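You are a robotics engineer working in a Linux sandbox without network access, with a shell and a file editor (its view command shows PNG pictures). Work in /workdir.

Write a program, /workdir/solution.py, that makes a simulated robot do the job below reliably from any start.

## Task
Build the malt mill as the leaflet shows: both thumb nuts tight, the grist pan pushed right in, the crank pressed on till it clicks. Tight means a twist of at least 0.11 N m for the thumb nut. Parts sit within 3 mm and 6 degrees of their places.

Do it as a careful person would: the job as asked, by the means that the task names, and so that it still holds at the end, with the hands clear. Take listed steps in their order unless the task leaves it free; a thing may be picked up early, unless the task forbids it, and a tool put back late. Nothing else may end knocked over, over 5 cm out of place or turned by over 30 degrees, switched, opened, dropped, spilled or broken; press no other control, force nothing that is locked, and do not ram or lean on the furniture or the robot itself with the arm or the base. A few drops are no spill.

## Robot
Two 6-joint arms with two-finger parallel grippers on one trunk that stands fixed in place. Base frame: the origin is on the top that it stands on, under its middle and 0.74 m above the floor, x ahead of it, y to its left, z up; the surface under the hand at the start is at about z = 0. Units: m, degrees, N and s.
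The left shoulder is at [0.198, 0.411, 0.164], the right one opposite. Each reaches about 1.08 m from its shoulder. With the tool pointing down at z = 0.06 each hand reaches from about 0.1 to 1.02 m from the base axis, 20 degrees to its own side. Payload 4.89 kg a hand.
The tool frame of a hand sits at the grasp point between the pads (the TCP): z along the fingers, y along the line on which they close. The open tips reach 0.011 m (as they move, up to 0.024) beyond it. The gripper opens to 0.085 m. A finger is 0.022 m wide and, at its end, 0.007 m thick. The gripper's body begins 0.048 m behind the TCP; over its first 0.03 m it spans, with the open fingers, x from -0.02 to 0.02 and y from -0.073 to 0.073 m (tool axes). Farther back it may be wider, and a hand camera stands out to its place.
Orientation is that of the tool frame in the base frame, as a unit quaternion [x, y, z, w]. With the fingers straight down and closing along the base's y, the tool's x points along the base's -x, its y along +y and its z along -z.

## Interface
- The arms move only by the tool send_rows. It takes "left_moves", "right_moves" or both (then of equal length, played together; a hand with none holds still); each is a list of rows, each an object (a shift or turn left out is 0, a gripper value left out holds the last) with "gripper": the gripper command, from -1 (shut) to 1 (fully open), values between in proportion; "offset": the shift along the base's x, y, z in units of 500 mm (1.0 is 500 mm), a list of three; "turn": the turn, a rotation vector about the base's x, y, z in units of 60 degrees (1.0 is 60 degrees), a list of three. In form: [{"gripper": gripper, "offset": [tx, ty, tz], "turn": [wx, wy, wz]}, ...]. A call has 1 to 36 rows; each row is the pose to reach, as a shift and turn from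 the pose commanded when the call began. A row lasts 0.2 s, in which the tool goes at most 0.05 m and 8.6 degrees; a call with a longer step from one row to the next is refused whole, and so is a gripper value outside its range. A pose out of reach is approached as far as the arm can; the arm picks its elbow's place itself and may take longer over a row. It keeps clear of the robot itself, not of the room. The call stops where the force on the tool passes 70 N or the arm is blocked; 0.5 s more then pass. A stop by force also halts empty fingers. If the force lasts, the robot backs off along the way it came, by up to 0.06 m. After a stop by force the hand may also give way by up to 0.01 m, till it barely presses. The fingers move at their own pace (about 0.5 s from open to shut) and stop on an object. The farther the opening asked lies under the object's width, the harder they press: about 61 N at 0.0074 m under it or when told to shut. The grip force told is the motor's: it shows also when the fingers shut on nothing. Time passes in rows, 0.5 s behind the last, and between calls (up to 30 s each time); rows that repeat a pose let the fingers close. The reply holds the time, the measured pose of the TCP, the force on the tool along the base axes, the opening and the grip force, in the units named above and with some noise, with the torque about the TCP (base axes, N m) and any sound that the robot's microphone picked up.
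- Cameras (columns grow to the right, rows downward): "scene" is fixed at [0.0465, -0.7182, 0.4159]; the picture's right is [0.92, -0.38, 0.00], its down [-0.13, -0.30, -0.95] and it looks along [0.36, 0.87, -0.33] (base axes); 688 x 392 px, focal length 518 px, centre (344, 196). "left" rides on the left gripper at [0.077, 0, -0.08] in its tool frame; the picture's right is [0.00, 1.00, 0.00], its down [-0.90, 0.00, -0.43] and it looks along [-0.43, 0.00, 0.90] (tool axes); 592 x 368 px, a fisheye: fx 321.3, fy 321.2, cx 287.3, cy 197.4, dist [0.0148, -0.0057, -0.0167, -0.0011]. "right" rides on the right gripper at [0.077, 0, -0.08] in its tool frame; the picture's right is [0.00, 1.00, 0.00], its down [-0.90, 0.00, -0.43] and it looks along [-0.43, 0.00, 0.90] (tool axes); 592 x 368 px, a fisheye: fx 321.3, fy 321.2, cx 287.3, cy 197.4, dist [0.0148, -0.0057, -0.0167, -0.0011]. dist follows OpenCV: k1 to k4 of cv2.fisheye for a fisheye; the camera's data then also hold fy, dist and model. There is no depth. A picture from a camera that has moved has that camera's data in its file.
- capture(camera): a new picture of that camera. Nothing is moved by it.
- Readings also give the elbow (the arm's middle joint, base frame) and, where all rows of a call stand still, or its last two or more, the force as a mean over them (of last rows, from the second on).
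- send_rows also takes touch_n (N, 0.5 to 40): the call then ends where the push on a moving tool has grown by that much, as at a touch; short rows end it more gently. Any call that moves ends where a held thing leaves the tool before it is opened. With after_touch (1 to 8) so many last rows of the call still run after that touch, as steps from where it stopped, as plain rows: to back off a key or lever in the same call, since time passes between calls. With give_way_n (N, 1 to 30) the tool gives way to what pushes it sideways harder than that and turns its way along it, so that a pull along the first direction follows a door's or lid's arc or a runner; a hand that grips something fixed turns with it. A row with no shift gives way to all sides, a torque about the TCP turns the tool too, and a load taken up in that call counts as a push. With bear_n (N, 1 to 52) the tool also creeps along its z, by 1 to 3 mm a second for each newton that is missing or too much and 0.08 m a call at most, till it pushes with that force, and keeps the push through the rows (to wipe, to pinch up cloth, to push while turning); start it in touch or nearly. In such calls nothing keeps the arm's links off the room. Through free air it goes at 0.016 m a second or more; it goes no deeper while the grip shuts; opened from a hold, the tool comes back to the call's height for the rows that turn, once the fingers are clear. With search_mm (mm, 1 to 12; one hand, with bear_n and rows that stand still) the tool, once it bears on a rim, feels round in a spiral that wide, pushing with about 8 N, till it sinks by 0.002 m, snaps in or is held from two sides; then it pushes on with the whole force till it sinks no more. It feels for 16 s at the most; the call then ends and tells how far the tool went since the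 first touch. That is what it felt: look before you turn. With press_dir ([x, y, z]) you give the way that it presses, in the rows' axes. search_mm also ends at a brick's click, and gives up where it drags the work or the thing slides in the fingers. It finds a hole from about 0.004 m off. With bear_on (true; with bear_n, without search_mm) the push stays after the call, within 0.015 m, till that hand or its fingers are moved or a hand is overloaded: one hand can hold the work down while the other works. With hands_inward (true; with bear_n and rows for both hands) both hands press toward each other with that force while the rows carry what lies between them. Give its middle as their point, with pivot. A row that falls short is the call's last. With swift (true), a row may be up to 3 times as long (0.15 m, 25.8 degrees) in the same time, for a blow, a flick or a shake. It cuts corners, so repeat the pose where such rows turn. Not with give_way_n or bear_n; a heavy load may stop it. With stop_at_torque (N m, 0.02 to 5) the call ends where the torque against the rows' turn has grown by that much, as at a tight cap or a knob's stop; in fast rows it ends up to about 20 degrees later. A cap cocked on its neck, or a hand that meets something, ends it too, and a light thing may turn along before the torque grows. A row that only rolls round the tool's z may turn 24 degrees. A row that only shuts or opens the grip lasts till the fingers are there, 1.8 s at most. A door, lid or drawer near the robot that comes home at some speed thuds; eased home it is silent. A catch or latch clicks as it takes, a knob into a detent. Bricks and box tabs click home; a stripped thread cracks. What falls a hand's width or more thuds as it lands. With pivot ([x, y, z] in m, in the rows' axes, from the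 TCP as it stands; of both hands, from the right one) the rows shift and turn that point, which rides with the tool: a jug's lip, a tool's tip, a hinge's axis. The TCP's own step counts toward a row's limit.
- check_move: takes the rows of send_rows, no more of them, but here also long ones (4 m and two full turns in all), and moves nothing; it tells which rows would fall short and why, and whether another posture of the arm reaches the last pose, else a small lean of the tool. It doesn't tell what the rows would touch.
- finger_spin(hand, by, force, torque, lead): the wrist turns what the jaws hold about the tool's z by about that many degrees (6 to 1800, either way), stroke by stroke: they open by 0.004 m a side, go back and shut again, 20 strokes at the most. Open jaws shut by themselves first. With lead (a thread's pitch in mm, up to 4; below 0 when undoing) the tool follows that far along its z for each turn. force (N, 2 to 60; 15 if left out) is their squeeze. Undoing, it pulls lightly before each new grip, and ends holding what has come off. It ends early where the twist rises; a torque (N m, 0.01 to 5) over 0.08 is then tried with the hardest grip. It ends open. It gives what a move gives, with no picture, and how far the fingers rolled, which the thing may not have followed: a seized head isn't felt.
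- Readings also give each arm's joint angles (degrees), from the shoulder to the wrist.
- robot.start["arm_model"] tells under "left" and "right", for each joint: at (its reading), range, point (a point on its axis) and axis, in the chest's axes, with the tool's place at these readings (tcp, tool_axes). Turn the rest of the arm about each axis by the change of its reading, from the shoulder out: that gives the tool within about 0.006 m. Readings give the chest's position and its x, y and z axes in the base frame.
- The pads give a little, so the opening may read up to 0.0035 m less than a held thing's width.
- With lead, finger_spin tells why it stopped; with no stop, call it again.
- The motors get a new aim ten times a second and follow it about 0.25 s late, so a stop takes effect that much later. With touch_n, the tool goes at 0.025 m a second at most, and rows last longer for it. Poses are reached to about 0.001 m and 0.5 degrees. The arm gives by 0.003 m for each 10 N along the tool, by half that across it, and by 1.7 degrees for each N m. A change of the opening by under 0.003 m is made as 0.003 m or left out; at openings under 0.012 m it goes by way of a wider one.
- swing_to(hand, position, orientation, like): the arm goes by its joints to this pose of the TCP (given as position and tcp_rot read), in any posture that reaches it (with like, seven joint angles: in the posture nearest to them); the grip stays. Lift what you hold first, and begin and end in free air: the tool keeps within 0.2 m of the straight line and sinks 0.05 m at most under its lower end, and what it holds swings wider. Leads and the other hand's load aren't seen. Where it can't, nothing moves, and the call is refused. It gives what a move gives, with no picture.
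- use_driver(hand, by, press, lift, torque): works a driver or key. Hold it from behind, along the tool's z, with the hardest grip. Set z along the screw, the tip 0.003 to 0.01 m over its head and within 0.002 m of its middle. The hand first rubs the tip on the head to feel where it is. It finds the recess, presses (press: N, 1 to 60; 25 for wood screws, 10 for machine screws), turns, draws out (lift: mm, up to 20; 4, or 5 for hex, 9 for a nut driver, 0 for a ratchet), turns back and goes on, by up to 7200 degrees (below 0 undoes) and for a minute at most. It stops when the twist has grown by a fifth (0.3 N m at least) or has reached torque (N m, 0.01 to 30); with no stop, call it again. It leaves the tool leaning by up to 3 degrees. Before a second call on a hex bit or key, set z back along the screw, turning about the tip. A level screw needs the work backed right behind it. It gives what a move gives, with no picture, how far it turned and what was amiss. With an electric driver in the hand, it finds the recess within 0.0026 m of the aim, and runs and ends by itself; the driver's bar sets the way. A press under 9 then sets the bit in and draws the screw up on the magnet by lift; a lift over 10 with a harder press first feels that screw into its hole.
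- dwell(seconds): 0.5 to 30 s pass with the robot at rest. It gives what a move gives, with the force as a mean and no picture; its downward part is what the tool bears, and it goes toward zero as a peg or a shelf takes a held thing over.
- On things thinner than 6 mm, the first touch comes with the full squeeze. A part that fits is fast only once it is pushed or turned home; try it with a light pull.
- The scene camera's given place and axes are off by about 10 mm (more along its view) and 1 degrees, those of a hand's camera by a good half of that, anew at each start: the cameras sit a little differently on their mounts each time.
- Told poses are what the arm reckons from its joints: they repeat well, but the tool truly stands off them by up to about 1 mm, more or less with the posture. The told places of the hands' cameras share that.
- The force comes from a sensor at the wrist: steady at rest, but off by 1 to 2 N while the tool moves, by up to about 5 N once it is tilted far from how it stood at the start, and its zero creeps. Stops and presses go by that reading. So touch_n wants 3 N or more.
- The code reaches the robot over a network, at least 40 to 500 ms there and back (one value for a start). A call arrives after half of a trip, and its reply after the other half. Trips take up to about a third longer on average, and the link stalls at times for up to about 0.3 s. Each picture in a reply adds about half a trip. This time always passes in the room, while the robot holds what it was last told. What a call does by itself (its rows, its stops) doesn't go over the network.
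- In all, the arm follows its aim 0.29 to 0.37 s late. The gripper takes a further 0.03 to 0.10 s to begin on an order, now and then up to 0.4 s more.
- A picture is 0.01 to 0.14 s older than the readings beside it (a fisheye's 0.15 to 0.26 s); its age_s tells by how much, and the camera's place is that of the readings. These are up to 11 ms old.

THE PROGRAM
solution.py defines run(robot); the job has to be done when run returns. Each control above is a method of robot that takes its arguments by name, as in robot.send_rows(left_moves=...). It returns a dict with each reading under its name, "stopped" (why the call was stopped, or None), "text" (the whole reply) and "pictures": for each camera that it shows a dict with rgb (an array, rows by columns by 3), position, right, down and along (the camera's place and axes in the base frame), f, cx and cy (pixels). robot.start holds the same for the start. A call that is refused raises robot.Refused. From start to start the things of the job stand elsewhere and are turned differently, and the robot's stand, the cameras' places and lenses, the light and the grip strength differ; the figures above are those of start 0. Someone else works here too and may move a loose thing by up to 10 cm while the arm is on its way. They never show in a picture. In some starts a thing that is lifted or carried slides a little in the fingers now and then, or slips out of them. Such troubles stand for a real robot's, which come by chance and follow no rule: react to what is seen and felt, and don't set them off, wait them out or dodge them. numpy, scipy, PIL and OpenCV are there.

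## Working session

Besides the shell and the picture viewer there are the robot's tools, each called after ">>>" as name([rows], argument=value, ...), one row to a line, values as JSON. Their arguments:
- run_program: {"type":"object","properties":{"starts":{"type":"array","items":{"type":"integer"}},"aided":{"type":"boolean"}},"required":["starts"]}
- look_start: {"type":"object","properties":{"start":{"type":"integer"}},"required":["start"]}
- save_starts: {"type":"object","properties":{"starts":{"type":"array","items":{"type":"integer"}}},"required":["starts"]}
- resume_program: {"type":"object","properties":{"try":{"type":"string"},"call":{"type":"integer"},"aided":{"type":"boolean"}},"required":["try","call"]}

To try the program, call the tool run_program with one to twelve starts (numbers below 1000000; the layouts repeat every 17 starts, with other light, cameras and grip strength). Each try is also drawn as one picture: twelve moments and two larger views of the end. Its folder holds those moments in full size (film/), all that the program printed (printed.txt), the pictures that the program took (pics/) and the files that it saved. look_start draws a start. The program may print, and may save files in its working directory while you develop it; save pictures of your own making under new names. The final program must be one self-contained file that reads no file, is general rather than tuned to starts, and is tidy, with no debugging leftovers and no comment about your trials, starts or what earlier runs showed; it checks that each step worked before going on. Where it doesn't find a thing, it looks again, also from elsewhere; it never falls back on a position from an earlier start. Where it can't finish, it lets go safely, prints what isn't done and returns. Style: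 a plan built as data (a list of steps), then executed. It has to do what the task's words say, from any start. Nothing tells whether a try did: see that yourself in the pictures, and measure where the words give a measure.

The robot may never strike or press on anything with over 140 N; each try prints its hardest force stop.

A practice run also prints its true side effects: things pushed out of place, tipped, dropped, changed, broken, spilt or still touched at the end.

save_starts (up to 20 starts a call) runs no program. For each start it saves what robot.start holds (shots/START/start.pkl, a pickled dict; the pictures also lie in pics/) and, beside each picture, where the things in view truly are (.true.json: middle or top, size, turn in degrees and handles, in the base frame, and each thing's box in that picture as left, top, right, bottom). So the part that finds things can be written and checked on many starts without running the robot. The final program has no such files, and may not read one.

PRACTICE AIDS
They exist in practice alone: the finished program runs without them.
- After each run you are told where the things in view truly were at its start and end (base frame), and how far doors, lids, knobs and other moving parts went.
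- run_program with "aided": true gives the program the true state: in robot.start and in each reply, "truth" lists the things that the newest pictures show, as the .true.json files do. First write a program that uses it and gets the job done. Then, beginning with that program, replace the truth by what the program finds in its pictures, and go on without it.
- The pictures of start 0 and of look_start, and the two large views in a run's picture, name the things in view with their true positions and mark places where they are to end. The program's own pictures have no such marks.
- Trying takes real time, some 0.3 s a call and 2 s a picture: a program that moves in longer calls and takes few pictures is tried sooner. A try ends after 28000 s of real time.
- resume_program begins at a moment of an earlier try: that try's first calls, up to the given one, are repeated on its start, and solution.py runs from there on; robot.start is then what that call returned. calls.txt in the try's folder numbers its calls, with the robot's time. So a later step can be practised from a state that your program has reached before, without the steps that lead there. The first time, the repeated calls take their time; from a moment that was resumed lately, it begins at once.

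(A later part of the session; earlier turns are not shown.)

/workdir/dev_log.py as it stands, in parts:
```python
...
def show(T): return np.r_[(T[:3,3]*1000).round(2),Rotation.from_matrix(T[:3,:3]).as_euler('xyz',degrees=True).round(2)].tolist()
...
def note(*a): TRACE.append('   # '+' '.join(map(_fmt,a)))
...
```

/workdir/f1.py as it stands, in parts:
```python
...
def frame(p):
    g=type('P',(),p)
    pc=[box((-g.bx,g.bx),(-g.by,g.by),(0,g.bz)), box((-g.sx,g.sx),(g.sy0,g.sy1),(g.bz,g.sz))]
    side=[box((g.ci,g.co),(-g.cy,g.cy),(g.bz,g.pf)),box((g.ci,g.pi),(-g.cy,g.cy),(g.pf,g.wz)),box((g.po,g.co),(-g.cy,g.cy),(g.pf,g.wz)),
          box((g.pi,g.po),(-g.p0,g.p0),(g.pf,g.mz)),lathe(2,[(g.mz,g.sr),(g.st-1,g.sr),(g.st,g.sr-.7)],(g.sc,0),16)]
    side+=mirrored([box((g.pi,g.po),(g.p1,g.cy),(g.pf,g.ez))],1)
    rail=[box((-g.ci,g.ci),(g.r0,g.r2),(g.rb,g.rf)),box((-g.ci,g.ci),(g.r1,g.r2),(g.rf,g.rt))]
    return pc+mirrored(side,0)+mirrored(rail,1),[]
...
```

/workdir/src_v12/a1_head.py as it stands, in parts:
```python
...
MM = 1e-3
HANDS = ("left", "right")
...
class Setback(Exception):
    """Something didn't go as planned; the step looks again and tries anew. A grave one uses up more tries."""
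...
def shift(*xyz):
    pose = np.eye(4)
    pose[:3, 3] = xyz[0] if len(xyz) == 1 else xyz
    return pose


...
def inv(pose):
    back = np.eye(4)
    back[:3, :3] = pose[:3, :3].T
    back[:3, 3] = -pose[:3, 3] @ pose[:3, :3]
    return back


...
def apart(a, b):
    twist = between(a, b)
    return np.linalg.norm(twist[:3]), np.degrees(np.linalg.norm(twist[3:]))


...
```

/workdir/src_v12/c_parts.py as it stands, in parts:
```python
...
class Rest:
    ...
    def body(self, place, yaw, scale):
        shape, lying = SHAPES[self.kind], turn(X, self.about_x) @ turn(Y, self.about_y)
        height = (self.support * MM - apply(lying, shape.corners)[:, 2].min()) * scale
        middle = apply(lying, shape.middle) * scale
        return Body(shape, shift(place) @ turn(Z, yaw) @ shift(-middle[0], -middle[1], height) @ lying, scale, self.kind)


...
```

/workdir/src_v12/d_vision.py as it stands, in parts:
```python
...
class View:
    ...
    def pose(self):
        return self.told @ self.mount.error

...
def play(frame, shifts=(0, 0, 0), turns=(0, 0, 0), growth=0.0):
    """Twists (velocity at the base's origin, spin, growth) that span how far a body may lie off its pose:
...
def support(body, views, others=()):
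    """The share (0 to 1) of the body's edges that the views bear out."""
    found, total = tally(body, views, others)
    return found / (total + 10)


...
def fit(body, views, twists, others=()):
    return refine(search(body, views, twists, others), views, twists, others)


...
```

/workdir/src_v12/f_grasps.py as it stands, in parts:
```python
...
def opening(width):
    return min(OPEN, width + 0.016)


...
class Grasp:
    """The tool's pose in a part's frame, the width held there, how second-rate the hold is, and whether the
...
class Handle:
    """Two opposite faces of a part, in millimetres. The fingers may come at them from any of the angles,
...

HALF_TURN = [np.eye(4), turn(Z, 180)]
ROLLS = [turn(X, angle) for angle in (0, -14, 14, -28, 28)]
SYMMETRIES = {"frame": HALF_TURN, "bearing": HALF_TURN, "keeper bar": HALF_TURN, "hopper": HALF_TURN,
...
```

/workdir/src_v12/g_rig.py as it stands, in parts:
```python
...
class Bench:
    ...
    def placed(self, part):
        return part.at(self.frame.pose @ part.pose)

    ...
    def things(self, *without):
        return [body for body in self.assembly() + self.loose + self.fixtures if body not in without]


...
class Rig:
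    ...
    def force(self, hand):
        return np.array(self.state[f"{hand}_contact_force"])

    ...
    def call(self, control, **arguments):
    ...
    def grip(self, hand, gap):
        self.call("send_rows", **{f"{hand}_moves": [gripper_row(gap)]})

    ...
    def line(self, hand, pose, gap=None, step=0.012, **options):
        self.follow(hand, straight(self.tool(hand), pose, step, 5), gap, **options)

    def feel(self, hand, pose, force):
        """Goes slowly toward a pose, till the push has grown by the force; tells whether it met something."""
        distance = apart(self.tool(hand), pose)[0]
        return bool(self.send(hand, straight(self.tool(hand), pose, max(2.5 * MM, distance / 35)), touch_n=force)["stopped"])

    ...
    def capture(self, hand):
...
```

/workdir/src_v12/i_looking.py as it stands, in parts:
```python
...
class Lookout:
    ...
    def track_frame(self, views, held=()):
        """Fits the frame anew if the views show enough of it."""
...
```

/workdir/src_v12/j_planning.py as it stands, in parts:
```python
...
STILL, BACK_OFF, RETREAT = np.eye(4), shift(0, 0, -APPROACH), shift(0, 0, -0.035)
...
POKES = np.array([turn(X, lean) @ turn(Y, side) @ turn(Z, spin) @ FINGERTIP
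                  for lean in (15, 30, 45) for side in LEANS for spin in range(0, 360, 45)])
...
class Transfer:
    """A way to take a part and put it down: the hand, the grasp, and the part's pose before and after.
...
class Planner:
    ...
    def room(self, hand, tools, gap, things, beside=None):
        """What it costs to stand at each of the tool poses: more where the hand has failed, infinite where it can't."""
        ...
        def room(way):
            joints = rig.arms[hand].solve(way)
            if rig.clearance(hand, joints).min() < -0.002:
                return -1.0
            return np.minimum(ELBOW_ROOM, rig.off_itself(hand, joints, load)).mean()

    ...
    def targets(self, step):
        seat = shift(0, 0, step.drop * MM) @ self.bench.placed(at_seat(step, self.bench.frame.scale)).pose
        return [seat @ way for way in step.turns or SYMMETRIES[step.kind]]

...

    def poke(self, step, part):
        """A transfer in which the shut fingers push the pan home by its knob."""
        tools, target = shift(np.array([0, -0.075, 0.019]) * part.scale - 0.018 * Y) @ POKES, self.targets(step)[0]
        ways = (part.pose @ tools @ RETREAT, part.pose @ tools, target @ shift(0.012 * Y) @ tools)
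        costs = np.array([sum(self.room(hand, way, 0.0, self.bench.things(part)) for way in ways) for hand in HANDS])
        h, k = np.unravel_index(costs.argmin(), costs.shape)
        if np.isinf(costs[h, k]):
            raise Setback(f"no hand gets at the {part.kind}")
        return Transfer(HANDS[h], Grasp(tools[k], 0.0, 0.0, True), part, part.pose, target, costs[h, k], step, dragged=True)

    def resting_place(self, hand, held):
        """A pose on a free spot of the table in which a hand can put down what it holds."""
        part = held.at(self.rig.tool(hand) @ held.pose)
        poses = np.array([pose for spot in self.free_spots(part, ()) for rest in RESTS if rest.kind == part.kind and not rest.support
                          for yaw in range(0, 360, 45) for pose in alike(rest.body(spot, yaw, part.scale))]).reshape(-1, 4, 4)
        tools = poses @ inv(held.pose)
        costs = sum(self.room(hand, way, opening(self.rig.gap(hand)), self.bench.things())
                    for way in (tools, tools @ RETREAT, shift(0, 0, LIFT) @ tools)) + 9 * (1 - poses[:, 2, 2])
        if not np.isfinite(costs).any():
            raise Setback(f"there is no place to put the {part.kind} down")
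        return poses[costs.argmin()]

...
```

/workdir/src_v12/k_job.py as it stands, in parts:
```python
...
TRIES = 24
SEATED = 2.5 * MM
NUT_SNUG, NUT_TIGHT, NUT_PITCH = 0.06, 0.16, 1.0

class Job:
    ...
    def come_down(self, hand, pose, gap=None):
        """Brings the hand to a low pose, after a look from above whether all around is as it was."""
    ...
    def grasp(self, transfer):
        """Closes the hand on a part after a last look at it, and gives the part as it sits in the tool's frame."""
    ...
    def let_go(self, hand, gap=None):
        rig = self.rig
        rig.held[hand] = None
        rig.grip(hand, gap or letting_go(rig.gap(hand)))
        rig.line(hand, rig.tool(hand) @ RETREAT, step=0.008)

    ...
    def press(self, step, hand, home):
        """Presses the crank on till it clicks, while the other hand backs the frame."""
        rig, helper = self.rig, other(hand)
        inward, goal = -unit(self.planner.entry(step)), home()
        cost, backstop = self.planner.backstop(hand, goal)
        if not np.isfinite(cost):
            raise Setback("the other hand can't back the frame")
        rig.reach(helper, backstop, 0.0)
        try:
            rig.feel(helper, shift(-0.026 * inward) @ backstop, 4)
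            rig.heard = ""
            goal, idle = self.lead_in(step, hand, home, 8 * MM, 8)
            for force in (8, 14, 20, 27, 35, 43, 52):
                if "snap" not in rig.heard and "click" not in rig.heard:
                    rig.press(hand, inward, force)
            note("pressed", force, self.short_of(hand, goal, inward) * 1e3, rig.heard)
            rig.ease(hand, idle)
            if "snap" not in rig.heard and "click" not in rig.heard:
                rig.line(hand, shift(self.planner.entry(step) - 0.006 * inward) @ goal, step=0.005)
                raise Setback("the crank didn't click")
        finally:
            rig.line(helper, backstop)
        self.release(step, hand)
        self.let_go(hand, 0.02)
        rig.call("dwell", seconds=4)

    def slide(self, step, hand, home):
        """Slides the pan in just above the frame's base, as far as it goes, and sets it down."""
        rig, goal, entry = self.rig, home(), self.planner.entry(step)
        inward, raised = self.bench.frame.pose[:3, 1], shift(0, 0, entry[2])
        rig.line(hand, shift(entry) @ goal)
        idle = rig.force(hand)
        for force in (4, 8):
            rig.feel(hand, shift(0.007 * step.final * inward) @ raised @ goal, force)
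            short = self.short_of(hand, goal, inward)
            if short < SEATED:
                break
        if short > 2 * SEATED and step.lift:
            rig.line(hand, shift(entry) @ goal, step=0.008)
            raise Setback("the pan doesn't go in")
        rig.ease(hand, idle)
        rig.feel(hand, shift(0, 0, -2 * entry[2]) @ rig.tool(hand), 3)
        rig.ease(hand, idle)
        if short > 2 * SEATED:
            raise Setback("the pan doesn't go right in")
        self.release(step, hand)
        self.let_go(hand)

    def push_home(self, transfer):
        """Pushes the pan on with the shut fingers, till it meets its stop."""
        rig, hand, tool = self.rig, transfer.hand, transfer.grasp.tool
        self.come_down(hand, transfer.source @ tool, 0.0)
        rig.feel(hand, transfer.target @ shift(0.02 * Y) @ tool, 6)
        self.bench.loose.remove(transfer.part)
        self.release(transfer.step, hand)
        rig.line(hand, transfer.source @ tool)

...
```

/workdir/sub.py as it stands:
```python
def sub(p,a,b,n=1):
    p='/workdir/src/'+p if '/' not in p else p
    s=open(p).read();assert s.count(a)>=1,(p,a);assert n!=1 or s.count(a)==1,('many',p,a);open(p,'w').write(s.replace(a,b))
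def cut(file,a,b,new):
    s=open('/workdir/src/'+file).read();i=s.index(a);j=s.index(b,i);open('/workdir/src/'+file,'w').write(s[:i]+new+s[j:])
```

```bash
cd /workdir && cat > e_.py <<'EOF'
from sub import sub, cut
cut('j_planning.py','    def poke(self','    def resting_place','''    def roomiest(self, ways, gap, things):
        """The hand, the number and the cost of that tool pose in each of the ways which has the most room in all."""
        costs = np.array([sum(self.room(hand, way, gap, things) for way in ways) for hand in HANDS])
        h, k = np.unravel_index(costs.argmin(), costs.shape)
        if np.isinf(costs[h, k]):
            raise Setback("no hand gets at the part")
        return HANDS[h], k, costs[h, k]

    def poke(self, step, part):
        """A transfer in which the shut fingers push the pan home by its knob."""
        tools, target = shift(np.array([0, -0.075, 0.019]) * part.scale - 0.018 * Y) @ POKES, self.targets(step)[0]
        ways = (part.pose @ tools @ RETREAT, part.pose @ tools, target @ shift(0.012 * Y) @ tools)
        hand, k, cost = self.roomiest(ways, 0.0, self.bench.things(part))
        return Transfer(hand, Grasp(tools[k], 0.0, 0.0, True), part, part.pose, target, cost, step, dragged=True)

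''')
sub('f_grasps.py','''
HALF_TURN = [''','''CRANK_HANDLE = Handle((56, 0, -66.1), Y, 20.6, (5,), (0, -15, -30, -45, 15, 30, 45))

HALF_TURN = [''')
sub('k_job.py','''        rig.call("dwell", seconds=4)

''','''        rig.call("dwell", seconds=4)
        self.plumb(step, hand)

    def plumb(self, step, hand):
        """Where friction has stopped the crank short of hanging straight, the jaws close round its handle to set it so."""
        rig, bench = self.rig, self.bench
        for _ in range(2):
            view = rig.capture(hand)
            self.lookout.track_frame([view])
            crank, others = bench.placed(bench.mounted[step.name]), [body for body in bench.things() if body.kind != step.kind]
            seen = fit(crank, [view], play(crank.pose, (0.5, 1, 0.3), (15, 0, 0)), others)
            note("plumb", show(inv(crank.pose) @ seen.pose), support(seen, [view], others))
            if apart(seen.pose, crank.pose)[1] < PLUMB:
                return
            grasps = list(CRANK_HANDLE.grasps(crank.scale))
            tools = crank.pose @ np.array([grasp.tool for grasp in grasps])
            hand, k, _ = self.planner.roomiest((tools, tools @ BACK_OFF), 0.06, bench.things())
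            self.come_down(hand, tools[k] @ BACK_OFF, 0.06)
            rig.line(hand, tools[k], step=0.005, touch_n=7)
            rig.grip(hand, grasps[k].width + MM)
            self.let_go(hand, opening(grasps[k].width))

''')
sub('k_job.py','SEATED = 2.5 * MM\n','SEATED, PLUMB = 2.5 * MM, 2.0\n')
sub('k_job.py','''            raise Setback("the pan doesn't go right in")
''','''            raise Setback("the pan doesn't go right in")
        if step.final:
            self.nestle(hand, idle)
''')
sub('k_job.py','''        rig.feel(hand, transfer.target @ shift(0.02 * Y) @ tool, 6)
''','''        idle = rig.force(hand)
        rig.feel(hand, transfer.target @ shift(0.02 * Y) @ tool, 6)
        self.nestle(hand, idle)
''')
sub('k_job.py','''    def push_home(self''','''    def nestle(self, hand, idle):
        """Presses the pan against its stop, too lightly to shift the frame."""
        inward = self.bench.frame.pose[:3, 1]
        self.rig.press(hand, inward, float(np.clip(5 - idle @ inward, 3, 8)))

    def push_home(self''')
EOF
python3 e_.py; ./dev.sh 'PLUMB=-1'
```

```text
(no output)
```

>>> run_program(starts=[69,70,72,77,88,92], aided=true)

```text
start 69: the program ran to its end; ended at 1778 s after 574 calls; force stops 0; side effects: none; picture: runs/046_start69/film.png
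truly, at the start (base frame, m): mill frame middle [0.351, -0.082, 0.062], turned -124.0 degrees; bronze bearing middle [0.251, 0.062, 0.014], turned 6.0 degrees; bronze bearing middle [0.205, -0.12, 0.014], turned 7.0 degrees; bronze bearing middle [0.287, 0.182, 0.014], turned 146.0 degrees; bronze bearing middle [0.134, -0.093, 0.014], turned -135.0 degrees; drive roller middle [0.303, -0.311, 0.018], turned 0.0 degrees; idle roller middle [0.373, -0.299, 0.018], turned 180.0 degrees; keeper bar middle [0.494, 0.249, 0.007], turned -153.0 degrees; malt hopper middle [0.476, 0.096, 0.049], turned -85.0 degrees; grist pan middle [0.249, 0.313, 0.018], turned -40.0 degrees; thumb nut middle [0.126, -0.236, 0.005], turned -159.0 degrees; mill crank middle [0.287, -0.454, 0.008], turned -10.0 degrees; leaflet middle [0.587, -0.427, 0.14], turned -90.0 degrees; roller cradle middle [0.338, -0.299, 0.003], turned -90.0 degrees
truly, at the end (base frame, m): mill frame middle [0.352, -0.078, 0.062], turned -124.0 degrees; bronze bearing middle [0.332, -0.136, 0.094], turned 56.0 degrees; idle roller middle [0.364, -0.088, 0.094], turned -34.0 degrees; keeper bar middle [0.319, -0.127, 0.111], turned -124.0 degrees; malt hopper middle [0.352, -0.078, 0.133], turned -124.0 degrees; grist pan middle [0.343, -0.071, 0.036], turned -123.0 degrees; thumb nut middle [0.385, -0.03, 0.13], turned -62.0 degrees; thumb nut middle [0.319, -0.127, 0.13], turned -57.0 degrees; mill crank middle [0.274, -0.167, 0.06], turned 145.0 degrees
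left keeper bar: a part slipped out of the fingers
grist pan into the frame's mouth: a part slipped out of the fingers
The malt mill is built.
real 1608

start 70: the program ran to its end; ended at 1504 s after 569 calls; force stops 0; side effects: none; picture: runs/046_start70/film.png
truly, at the start (base frame, m): mill frame middle [0.49, 0.113, 0.064], turned 178.0 degrees; bronze bearing middle [0.103, 0.113, 0.016], turned -10.0 degrees; bronze bearing middle [0.191, -0.005, 0.016], turned 129.0 degrees; bronze bearing middle [0.246, 0.21, 0.016], turned -149.0 degrees; bronze bearing middle [0.278, -0.058, 0.016], turned 81.0 degrees; drive roller middle [0.396, -0.139, 0.02], turned 22.0 degrees; idle roller middle [0.453, -0.103, 0.02], turned 22.0 degrees; keeper bar middle [0.25, 0.53, 0.01], turned 103.0 degrees; keeper bar middle [0.317, 0.299, 0.01], turned -135.0 degrees; malt hopper middle [0.331, 0.117, 0.051], turned 10.0 degrees; grist pan middle [0.529, 0.345, 0.02], turned 158.0 degrees; thumb nut middle [0.199, -0.101, 0.008], turned 60.0 degrees; thumb nut middle [0.276, -0.203, 0.008], turned 79.0 degrees; mill crank middle [0.135, -0.196, 0.01], turned 33.0 degrees; leaflet middle [0.632, -0.24, 0.143], turned -90.0 degrees; roller cradle middle [0.423, -0.115, 0.005], turned -69.0 degrees
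truly, at the end (base frame, m): mill frame middle [0.492, 0.112, 0.064], turned 177.0 degrees; bronze bearing middle [0.433, 0.101, 0.095], turned 177.0 degrees; drive roller middle [0.481, 0.128, 0.095], turned 87.0 degrees; idle roller middle [0.492, 0.097, 0.095], turned -93.0 degrees; keeper bar middle [0.434, 0.116, 0.111], turned -3.0 degrees; malt hopper middle [0.492, 0.112, 0.133], turned -3.0 degrees; grist pan middle [0.493, 0.123, 0.038], turned 177.0 degrees; thumb nut middle [0.434, 0.115, 0.13], turned 43.0 degrees; thumb nut middle [0.549, 0.109, 0.13], turned 64.0 degrees; mill crank middle [0.378, 0.134, 0.062], turned 83.0 degrees
crank: the crank seems to have been moved
grist pan right in: the pan sits off its place
The malt mill is built.
real 1400

start 72: the program ran to its end; ended at 1540 s after 527 calls; force stops 0; side effects: none; picture: runs/046_start72/film.png
truly, at the start (base frame, m): mill frame middle [0.356, 0.003, 0.055], turned -88.0 degrees; bronze bearing middle [0.251, 0.116, 0.007], turned 123.0 degrees; bronze bearing middle [0.246, 0.218, 0.007], turned 114.0 degrees; bronze bearing middle [0.233, -0.079, 0.007], turned -13.0 degrees; drive roller middle [0.414, -0.246, 0.011], turned -1.0 degrees; idle roller middle [0.484, -0.234, 0.011], turned 179.0 degrees; keeper bar middle [0.188, 0.035, 0.001], turned -171.0 degrees; keeper bar middle [0.333, 0.266, 0.001], turned -91.0 degrees; malt hopper middle [0.531, 0.145, 0.042], turned -125.0 degrees; grist pan middle [0.368, 0.436, 0.011], turned -94.0 degrees; thumb nut middle [0.151, -0.103, -0.001], turned 25.0 degrees; thumb nut middle [0.321, -0.15, -0.001], turned -18.0 degrees; mill crank middle [0.276, -0.33, 0.001], turned -16.0 degrees;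 leaflet middle [0.656, -0.267, 0.132], turned -91.0 degrees; roller cradle middle [0.449, -0.234, -0.004], turned -91.0 degrees
truly, at the end (base frame, m): mill frame middle [0.355, 0.008, 0.055], turned -104.0 degrees; bronze bearing middle [0.355, 0.068, 0.087], turned 76.0 degrees; drive roller middle [0.337, 0.0, 0.087], turned 166.0 degrees; idle roller middle [0.37, 0.003, 0.087], turned -14.0 degrees; keeper bar middle [0.34, -0.049, 0.103], turned -104.0 degrees; keeper bar middle [0.37, 0.065, 0.103], turned -105.0 degrees; malt hopper middle [0.354, 0.008, 0.126], turned -104.0 degrees; grist pan middle [0.345, 0.011, 0.029], turned -104.0 degrees; thumb nut middle [0.37, 0.064, 0.122], turned -70.0 degrees; thumb nut middle [0.341, -0.049, 0.122], turned -171.0 degrees; mill crank middle [0.311, -0.102, 0.053], turned 158.0 degrees
The malt mill is built.
real 1521

start 77: the program ran to its end; ended at 1867 s after 597 calls; force stops 0; side effects: none; picture: runs/046_start77/film.png
truly, at the start (base frame, m): mill frame middle [0.263, -0.158, 0.063], turned -86.0 degrees; bronze bearing middle [0.07, 0.049, 0.015], turned -74.0 degrees; bronze bearing middle [0.3, -0.014, 0.015], turned -126.0 degrees; bronze bearing middle [0.244, 0.068, 0.015], turned -121.0 degrees; bronze bearing middle [0.188, 0.018, 0.015], turned -125.0 degrees; drive roller middle [0.285, -0.397, 0.019], turned 11.0 degrees; idle roller middle [0.349, -0.37, 0.019], turned -169.0 degrees; keeper bar middle [0.362, 0.284, 0.009], turned 21.0 degrees; keeper bar middle [0.169, 0.196, 0.009], turned -132.0 degrees; malt hopper middle [0.41, -0.013, 0.05], turned -175.0 degrees; grist pan middle [0.366, 0.151, 0.019], turned -139.0 degrees; thumb nut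 middle [0.163, -0.346, 0.007], turned -22.0 degrees; thumb nut middle [0.151, -0.302, 0.007], turned 172.0 degrees; mill crank middle [0.165, -0.503, 0.009], turned -25.0 degrees
truly, at the end (base frame, m): mill frame middle [0.262, -0.157, 0.063], turned -101.0 degrees; bronze bearing middle [0.258, -0.097, 0.094], turned -101.0 degrees; bronze bearing middle [0.288, -0.103, 0.094], turned -101.0 degrees; drive roller middle [0.245, -0.165, 0.094], turned 169.0 degrees; idle roller middle [0.277, -0.161, 0.094], turned -11.0 degrees; keeper bar middle [0.273, -0.1, 0.11], turned -102.0 degrees; keeper bar middle [0.251, -0.213, 0.11], turned 79.0 degrees; malt hopper middle [0.262, -0.157, 0.133], turned -101.0 degrees; grist pan middle [0.251, -0.156, 0.037], turned -102.0 degrees; thumb nut middle [0.251, -0.213, 0.129], turned 49.0 degrees; thumb nut middle [0.273, -0.1, 0.129], turned -147.0 degrees; mill crank middle [0.224, -0.267, 0.061], turned 162.0 degrees; leaflet middle [0.528, -0.414, 0.138], turned -84.0 degrees
The malt mill is built.
real 1741

start 88: the program ran to its end; ended at 2011 s after 653 calls; force stops 0; side effects: none; picture: runs/046_start88/film.png
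truly, at the start (base frame, m): mill frame middle [0.175, -0.01, 0.063], turned -81.0 degrees; bronze bearing middle [0.407, 0.102, 0.014], turned 31.0 degrees; bronze bearing middle [0.088, 0.186, 0.014], turned 67.0 degrees; bronze bearing middle [0.276, 0.126, 0.014], turned 4.0 degrees; bronze bearing middle [0.315, 0.378, 0.014], turned -136.0 degrees; drive roller middle [0.366, -0.1, 0.018], turned 0.0 degrees; idle roller middle [0.437, -0.087, 0.018], turned 180.0 degrees; keeper bar middle [0.45, 0.045, 0.007], turned 22.0 degrees; keeper bar middle [0.299, 0.266, 0.007], turned 150.0 degrees; malt hopper middle [0.428, 0.241, 0.049], turned 152.0 degrees; grist pan middle [0.405, 0.446, 0.018], turned 18.0 degrees; thumb nut middle [0.117, -0.177, 0.005], turned -147.0 degrees; thumb nut middle [0.227, -0.175, 0.005], turned 84.0 degrees; mill crank middle [0.262, -0.306, 0.008], turned 40.0 degrees; leaflet middle [0.62, -0.323, 0.126], turned -92.0 degrees; roller cradle middle [0.402, -0.087, 0.002], turned -90.0 degrees
truly, at the end (base frame, m): mill frame middle [0.216, -0.051, 0.063], turned -54.0 degrees; bronze bearing middle [0.238, -0.108, 0.095], turned -54.0 degrees; bronze bearing middle [0.194, 0.007, 0.095], turned -54.0 degrees; drive roller middle [0.21, -0.069, 0.095], turned -144.0 degrees; idle roller middle [0.23, -0.042, 0.095], turned 36.0 degrees; keeper bar middle [0.181, -0.002, 0.112], turned -56.0 degrees; keeper bar middle [0.251, -0.099, 0.112], turned 126.0 degrees; malt hopper middle [0.217, -0.051, 0.135], turned 126.0 degrees; grist pan middle [0.207, -0.056, 0.036], turned -54.0 degrees; thumb nut middle [0.181, -0.002, 0.131], turned -76.0 degrees; thumb nut middle [0.251, -0.099, 0.131], turned 14.0 degrees; mill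 crank middle [0.273, -0.156, 0.061], turned 38.0 degrees
front right bearing: a part slipped out of the fingers
grist pan into the frame's mouth: the right arm fell short
The malt mill is built.
real 1893

start 92: the program ran to its end; ended at 4029 s after 1196 calls; force stops 0; side effects: none; picture: runs/046_start92/film.png
truly, at the start (base frame, m): mill frame middle [0.093, -0.141, 0.055], turned 91.0 degrees; bronze bearing middle [0.237, -0.196, 0.009], turned 132.0 degrees; bronze bearing middle [0.38, -0.068, 0.009], turned -132.0 degrees; bronze bearing middle [0.173, 0.019, 0.009], turned 57.0 degrees; bronze bearing middle [0.227, -0.135, 0.009], turned 43.0 degrees; drive roller middle [0.318, -0.324, 0.012], turned 23.0 degrees; idle roller middle [0.374, -0.286, 0.012], turned -157.0 degrees; keeper bar middle [0.271, 0.247, 0.003], turned 130.0 degrees; keeper bar middle [0.33, -0.128, 0.003], turned -158.0 degrees; malt hopper middle [0.37, 0.045, 0.042], turned -74.0 degrees; grist pan middle [0.498, 0.224, 0.013], turned -43.0 degrees; thumb nut middle [0.153, -0.291, 0.001], turned -18.0 degrees; thumb nut middle [0.042, -0.288, 0.001], turned 32.0 degrees; mill crank middle [0.254, -0.529, 0.003], turned 21.0 degrees; leaflet middle [0.558, -0.365, 0.132], turned -84.0 degrees; roller cradle middle [0.343, -0.299, -0.002], turned -67.0 degrees
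truly, at the end (base frame, m): mill frame middle [0.199, -0.097, 0.055], turned 98.0 degrees; bronze bearing middle [0.221, -0.149, 0.085], turned -82.0 degrees; bronze bearing middle [0.192, -0.153, 0.085], turned 98.0 degrees; drive roller middle [0.211, -0.083, 0.085], turned 8.0 degrees; idle roller middle [0.184, -0.099, 0.085], turned -172.0 degrees; keeper bar middle [0.207, -0.151, 0.1], turned 97.0 degrees; keeper bar middle [0.191, -0.042, 0.1], turned -80.0 degrees; malt hopper middle [0.198, -0.098, 0.122], turned -83.0 degrees; grist pan middle [0.208, -0.093, 0.029], turned 98.0 degrees; thumb nut middle [0.191, -0.042, 0.119], turned -3.0 degrees; mill crank middle [0.198, 0.016, 0.053], turned 8.0 degrees; leaflet middle [0.558, -0.365, 0.132], turned -84.0 degrees
left thumb nut: a part slipped out of the fingers
crank: a part slipped out of the fingers
grist pan right in: the pan sits off its place
grist pan right in: the pan isn't where it was seen
grist pan right in: no pan is in sight
grist pan right in: no pan is in sight
grist pan right in: the pan isn't where it was seen
grist pan right in: the pan isn't where it was seen
grist pan right in: no pan is in sight
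Not done: grist pan right in
real 3656
```

```bash
cd /workdir && ls && wc -l src/*
```

```text
__pycache__
build.sh
cal1.py
cal2.py
dev.sh
dev_drop.py
dev_log.py
dev_run.py
dev_stress.py
e_.py
ends.py
ex1.py
ex10.py
ex2.py
ex3.py
ex4.py
ex5.py
ex6.py
ex7.py
ex8.py
ex9.py
exlib.py
f1.pkl
f1.py
f2.pkl
f2.py
f3.pkl
f3.py
f4.py
final_v10.py
final_v9.py
fitshape.py
hunt.py
insp.pkl
insp.py
layouts
layouts.py
lib0.py
light.npy
light.py
lost.py
mock.py
monte.py
mounts006.pkl
moved.py
ng.py
nt.sh
nuts.py
off.py
old
p1.py
p2.py
p2_0.pkl
p2_1.pkl
p3.py
pics
plan_study.py
restock.py
rests.py
review.py
runs
selfmodel.py
shapes_par.py
shots
slides.py
slides2.py
slips.py
sm2.py
sm3.py
sm4.py
sm5.py
sm6.py
sm7.py
sm8.py
solution.py
src
src_v10
src_v11
src_v12
src_v5
src_v6
src_v7
src_v8
src_v9
start0
stock.py
sub.py
swing.py
t1.py
t2.py
t3.py
t4.py
tools.py
tr.sh
tru.py
v
verdict.py
   138 src/a1_head.py
    43 src/a2_plan.py
   176 src/b_shape.py
   103 src/c_parts.py
   338 src/d_vision.py
   119 src/e_arm.py
    89 src/f_grasps.py
   385 src/g_rig.py
   192 src/h_finding.py
   120 src/h_strays.py
   285 src/i_looking.py
   384 src/j_planning.py
   476 src/k_job.py
  2848 total
```

```bash
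cd /workdir && for d in runs/046_start*; do echo "== $d"; grep -E "plumb|seated pan|SETBACK|nestle" $d/trace.txt | cut -c1-200 | head -30; done
```

```text
== runs/046_start69
   # SETBACK a part slipped out of the fingers
   # plumb [0.77,0.48,0.25,-0.5,0.0,-0.0] 0.493
   # plumb [0.21,-0.2,0.23,-0.21,0.0,0.0] 0.397
   # SETBACK a part slipped out of the fingers
   # seated pan 1 [0.06,-0.05,0.02,0.17,0.09,0.24] [3.6,2.02,-1.15,0.77,-1.64,-1.41] [0.265, 0.307]
   # seated pan 1 [0.17,-0.14,-0.03,0.1,-0.06,0.02] [-1.22,-3.93,1.28,-0.72,0.27,0.62] [0.282, 0.323]
== runs/046_start70
   # SETBACK the crank seems to have been moved
   # plumb [-0.03,0.07,-0.08,-0.06,0.0,-0.0] 0.529
   # plumb [0.48,0.13,-0.02,-0.08,0.0,0.0] 0.342
   # seated pan 1 [0.22,0.05,-0.01,0.07,0.14,0.26] [-0.43,2.26,0.7,2.04,1.36,0.37] [0.299, 0.443]
   # seated pan 1 [0.13,0.0,0.0,0.03,0.11,0.09] [1.87,-2.9,3.33,0.85,-0.53,0.21] [0.183, 0.341]
   # seated pan 3 [0.19,0.03,-0.03,0.03,0.16,0.04] [3.55,0.87,1.4,1.1,-1.68,-0.61] [0.225, 0.348]
   # SETBACK the pan sits off its place
   # seated pan 1 [0.01,-0.04,0.0,0.08,-0.08,-0.06] [-0.42,-3.19,2.86,0.73,0.08,-0.03] [0.302, 0.358]
== runs/046_start72
   # plumb [0.01,-0.0,-0.08,-0.21,0.0,0.0] 0.599
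   # plumb [0.44,1.0,0.34,-0.35,0.0,0.0] 0.427
   # seated pan 1 [0.02,0.03,0.07,-0.08,-0.08,0.37] [1.84,1.09,2.41,2.96,-0.88,-0.67] [0.199, 0.417]
   # seated pan 1 [-0.02,0.18,0.03,-0.03,0.04,-0.05] [-1.03,-2.86,-0.01,-1.78,0.46,-0.7] [0.208, 0.331]
== runs/046_start77
   # plumb [-0.15,-0.11,-0.17,-0.17,0.0,-0.0] 0.565
   # plumb [-0.49,1.01,0.39,-0.71,0.0,0.0] 0.343
   # seated pan 1 [0.15,-0.32,-0.04,0.09,0.01,0.25] [1.86,-1.26,2.58,2.21,-1.07,-0.63] [0.182, 0.388]
   # seated pan 3 [0.37,0.13,-0.26,0.12,-0.05,0.26] [0.31,-1.13,0.74,1.6,-0.08,0.45] [0.324, 0.408]
   # seated pan 1 [-0.08,-0.13,0.03,0.02,0.19,0.16] [1.76,-5.04,0.86,-1.47,0.5,-1.49] [0.295, 0.326]
== runs/046_start88
   # SETBACK a part slipped out of the fingers
   # plumb [0.08,0.43,-0.17,0.27,0.0,-0.0] 0.645
   # plumb [-0.03,1.47,-0.06,0.17,0.0,-0.0] 0.401
   # SETBACK the right arm fell short
   # seated pan 1 [0.09,-0.04,0.01,-0.1,-0.0,0.23] [-1.65,1.98,1.54,1.88,0.89,1.7] [0.201, 0.335]
   # seated pan 1 [0.13,-0.03,0.01,-0.03,0.11,-0.14] [-0.12,-3.55,-2.0,-2.4,-0.25,0.03] [0.216, 0.355]
   # seated pan 3 [-0.25,0.1,0.02,-0.16,-0.12,-0.01] [-0.75,-1.01,-1.4,-1.81,-0.28,0.29] [0.321, 0.349]
== runs/046_start92
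   # SETBACK a part slipped out of the fingers
   # SETBACK a part slipped out of the fingers
   # plumb [-0.51,-0.83,0.21,-2.6,0.0,0.0] 0.565
   # plumb [0.01,0.85,0.2,-2.43,0.0,-0.0] 0.415
   # seated pan 1 [-0.01,-0.02,0.1,-0.31,0.03,0.15] [1.31,0.62,4.07,2.67,-0.61,-0.41] [0.295, 0.473]
   # seated pan 3 [0.49,0.55,-0.09,0.26,0.29,-0.04] [1.2,1.11,0.54,1.05,-0.11,-0.12] [0.347, 0.36]
   # seated pan 1 [0.0,0.01,0.01,-0.03,0.01,-0.0] [2.47,-2.81,2.58,0.94,-0.06,0.62] [0.104, 0.369]
   # seated pan 3 [0.14,-0.18,0.06,-0.0,0.15,-0.01] [2.44,-2.17,-1.2,-2.2,-0.18,0.25] [0.153, 0.265]
   # SETBACK the pan sits off its place
   # SETBACK the pan isn't where it was seen
   # seated pan 2 [0.04,-0.13,-0.02,0.09,0.03,0.0] [2.85,-2.55,7.58,4.85,5.57,0.5] [0.051, 0.122]
   # seated pan 2 [0.1,-0.15,-0.05,0.22,0.05,0.09] [-1.73,-5.39,-1.64,-2.49,-1.68,-6.67] [0.084, 0.343]
   # seated pan 2 [-0.03,0.09,0.02,-0.04,-0.04,-0.05] [-3.51,-2.36,-8.06,-12.42,-3.98,-2.4] [0.052, 0.082]
   # seated pan 2 [0.04,-0.21,-0.03,0.22,-0.01,0.05] [-2.62,-1.66,6.56,6.83,1.4,-6.36] [0.099, 0.286]
   # seated pan 2 [-0.11,0.07,0.01,-0.07,-0.04,-0.0] [-5.25,-7.36,4.21,-11.46,-3.04,-3.01] [0.046, 0.091]
   # seated pan 2 [-0.02,-0.15,-0.03,0.17,-0.02,0.03] [-0.4,-0.61,12.27,9.28,-0.79,-6.71] [0.1, 0.291]
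   # SETBACK no pan is in sight
   # seated pan 2 [-0.11,0.01,0.01,0.01,0.01,-0.01] [-3.59,-4.65,-3.68,-12.78,-5.45,-3.36] [0.045, 0.081]
   # seated pan 2 [-0.03,-0.15,-0.05,0.23,-0.06,0.06] [-4.15,-5.69,-4.94,-3.15,1.81,-5.58] [0.084, 0.304]
   # seated pan 2 [0.0,-0.06,-0.02,0.08,-0.02,-0.01] [-5.09,-6.27,4.9,-9.94,-3.21,-2.61] [0.051, 0.085]
   # seated pan 2 [0.05,-0.18,-0.05,0.24,-0.02,0.08] [-1.51,-4.63,1.81,2.24,0.49,-7.12] [0.098, 0.287]
   # seated pan 2 [-0.02,-0.02,-0.01,0.03,0.01,0.07] [-4.46,-2.5,-6.01,-10.85,-2.1,-2.01] [0.05, 0.092]
   # seated pan 2 [-0.01,-0.1,-0.02,0.12,-0.01,0.04] [-0.62,-1.25,11.27,8.77,-1.74,-6.39] [0.089, 0.299]
   # SETBACK no pan is in sight
   # seated pan 2 [-0.08,-0.07,0.0,0.05,0.04,0.03] [-3.66,-1.89,-3.69,-9.64,-3.97,-2.46] [0.045, 0.094]
   # seated pan 2 [-0.08,-0.13,-0.04,0.18,-0.05,0.0] [-4.81,-5.23,-4.44,-2.91,1.57,-5.35] [0.081, 0.338]
   # seated pan 2 [-0.12,0.07,0.0,-0.01,-0.05,-0.02] [-5.1,-7.23,4.64,-11.36,-2.92,-2.86] [0.049, 0.091]
   # seated pan 2 [-0.04,-0.11,-0.02,0.13,-0.01,0.04] [-0.48,-5.84,1.99,0.38,0.04,-7.22] [0.104, 0.276]
   # seated pan 2 [-0.06,0.02,0.01,-0.05,-0.04,0.02] [-4.57,-2.85,-7.84,-12.57,-2.89,-1.36] [0.05, 0.089]
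   # seated pan 2 [-0.02,-0.03,-0.01,0.05,-0.04,0.02] [1.09,-3.06,6.38,5.46,-0.38,-9.13] [0.081, 0.27]
```

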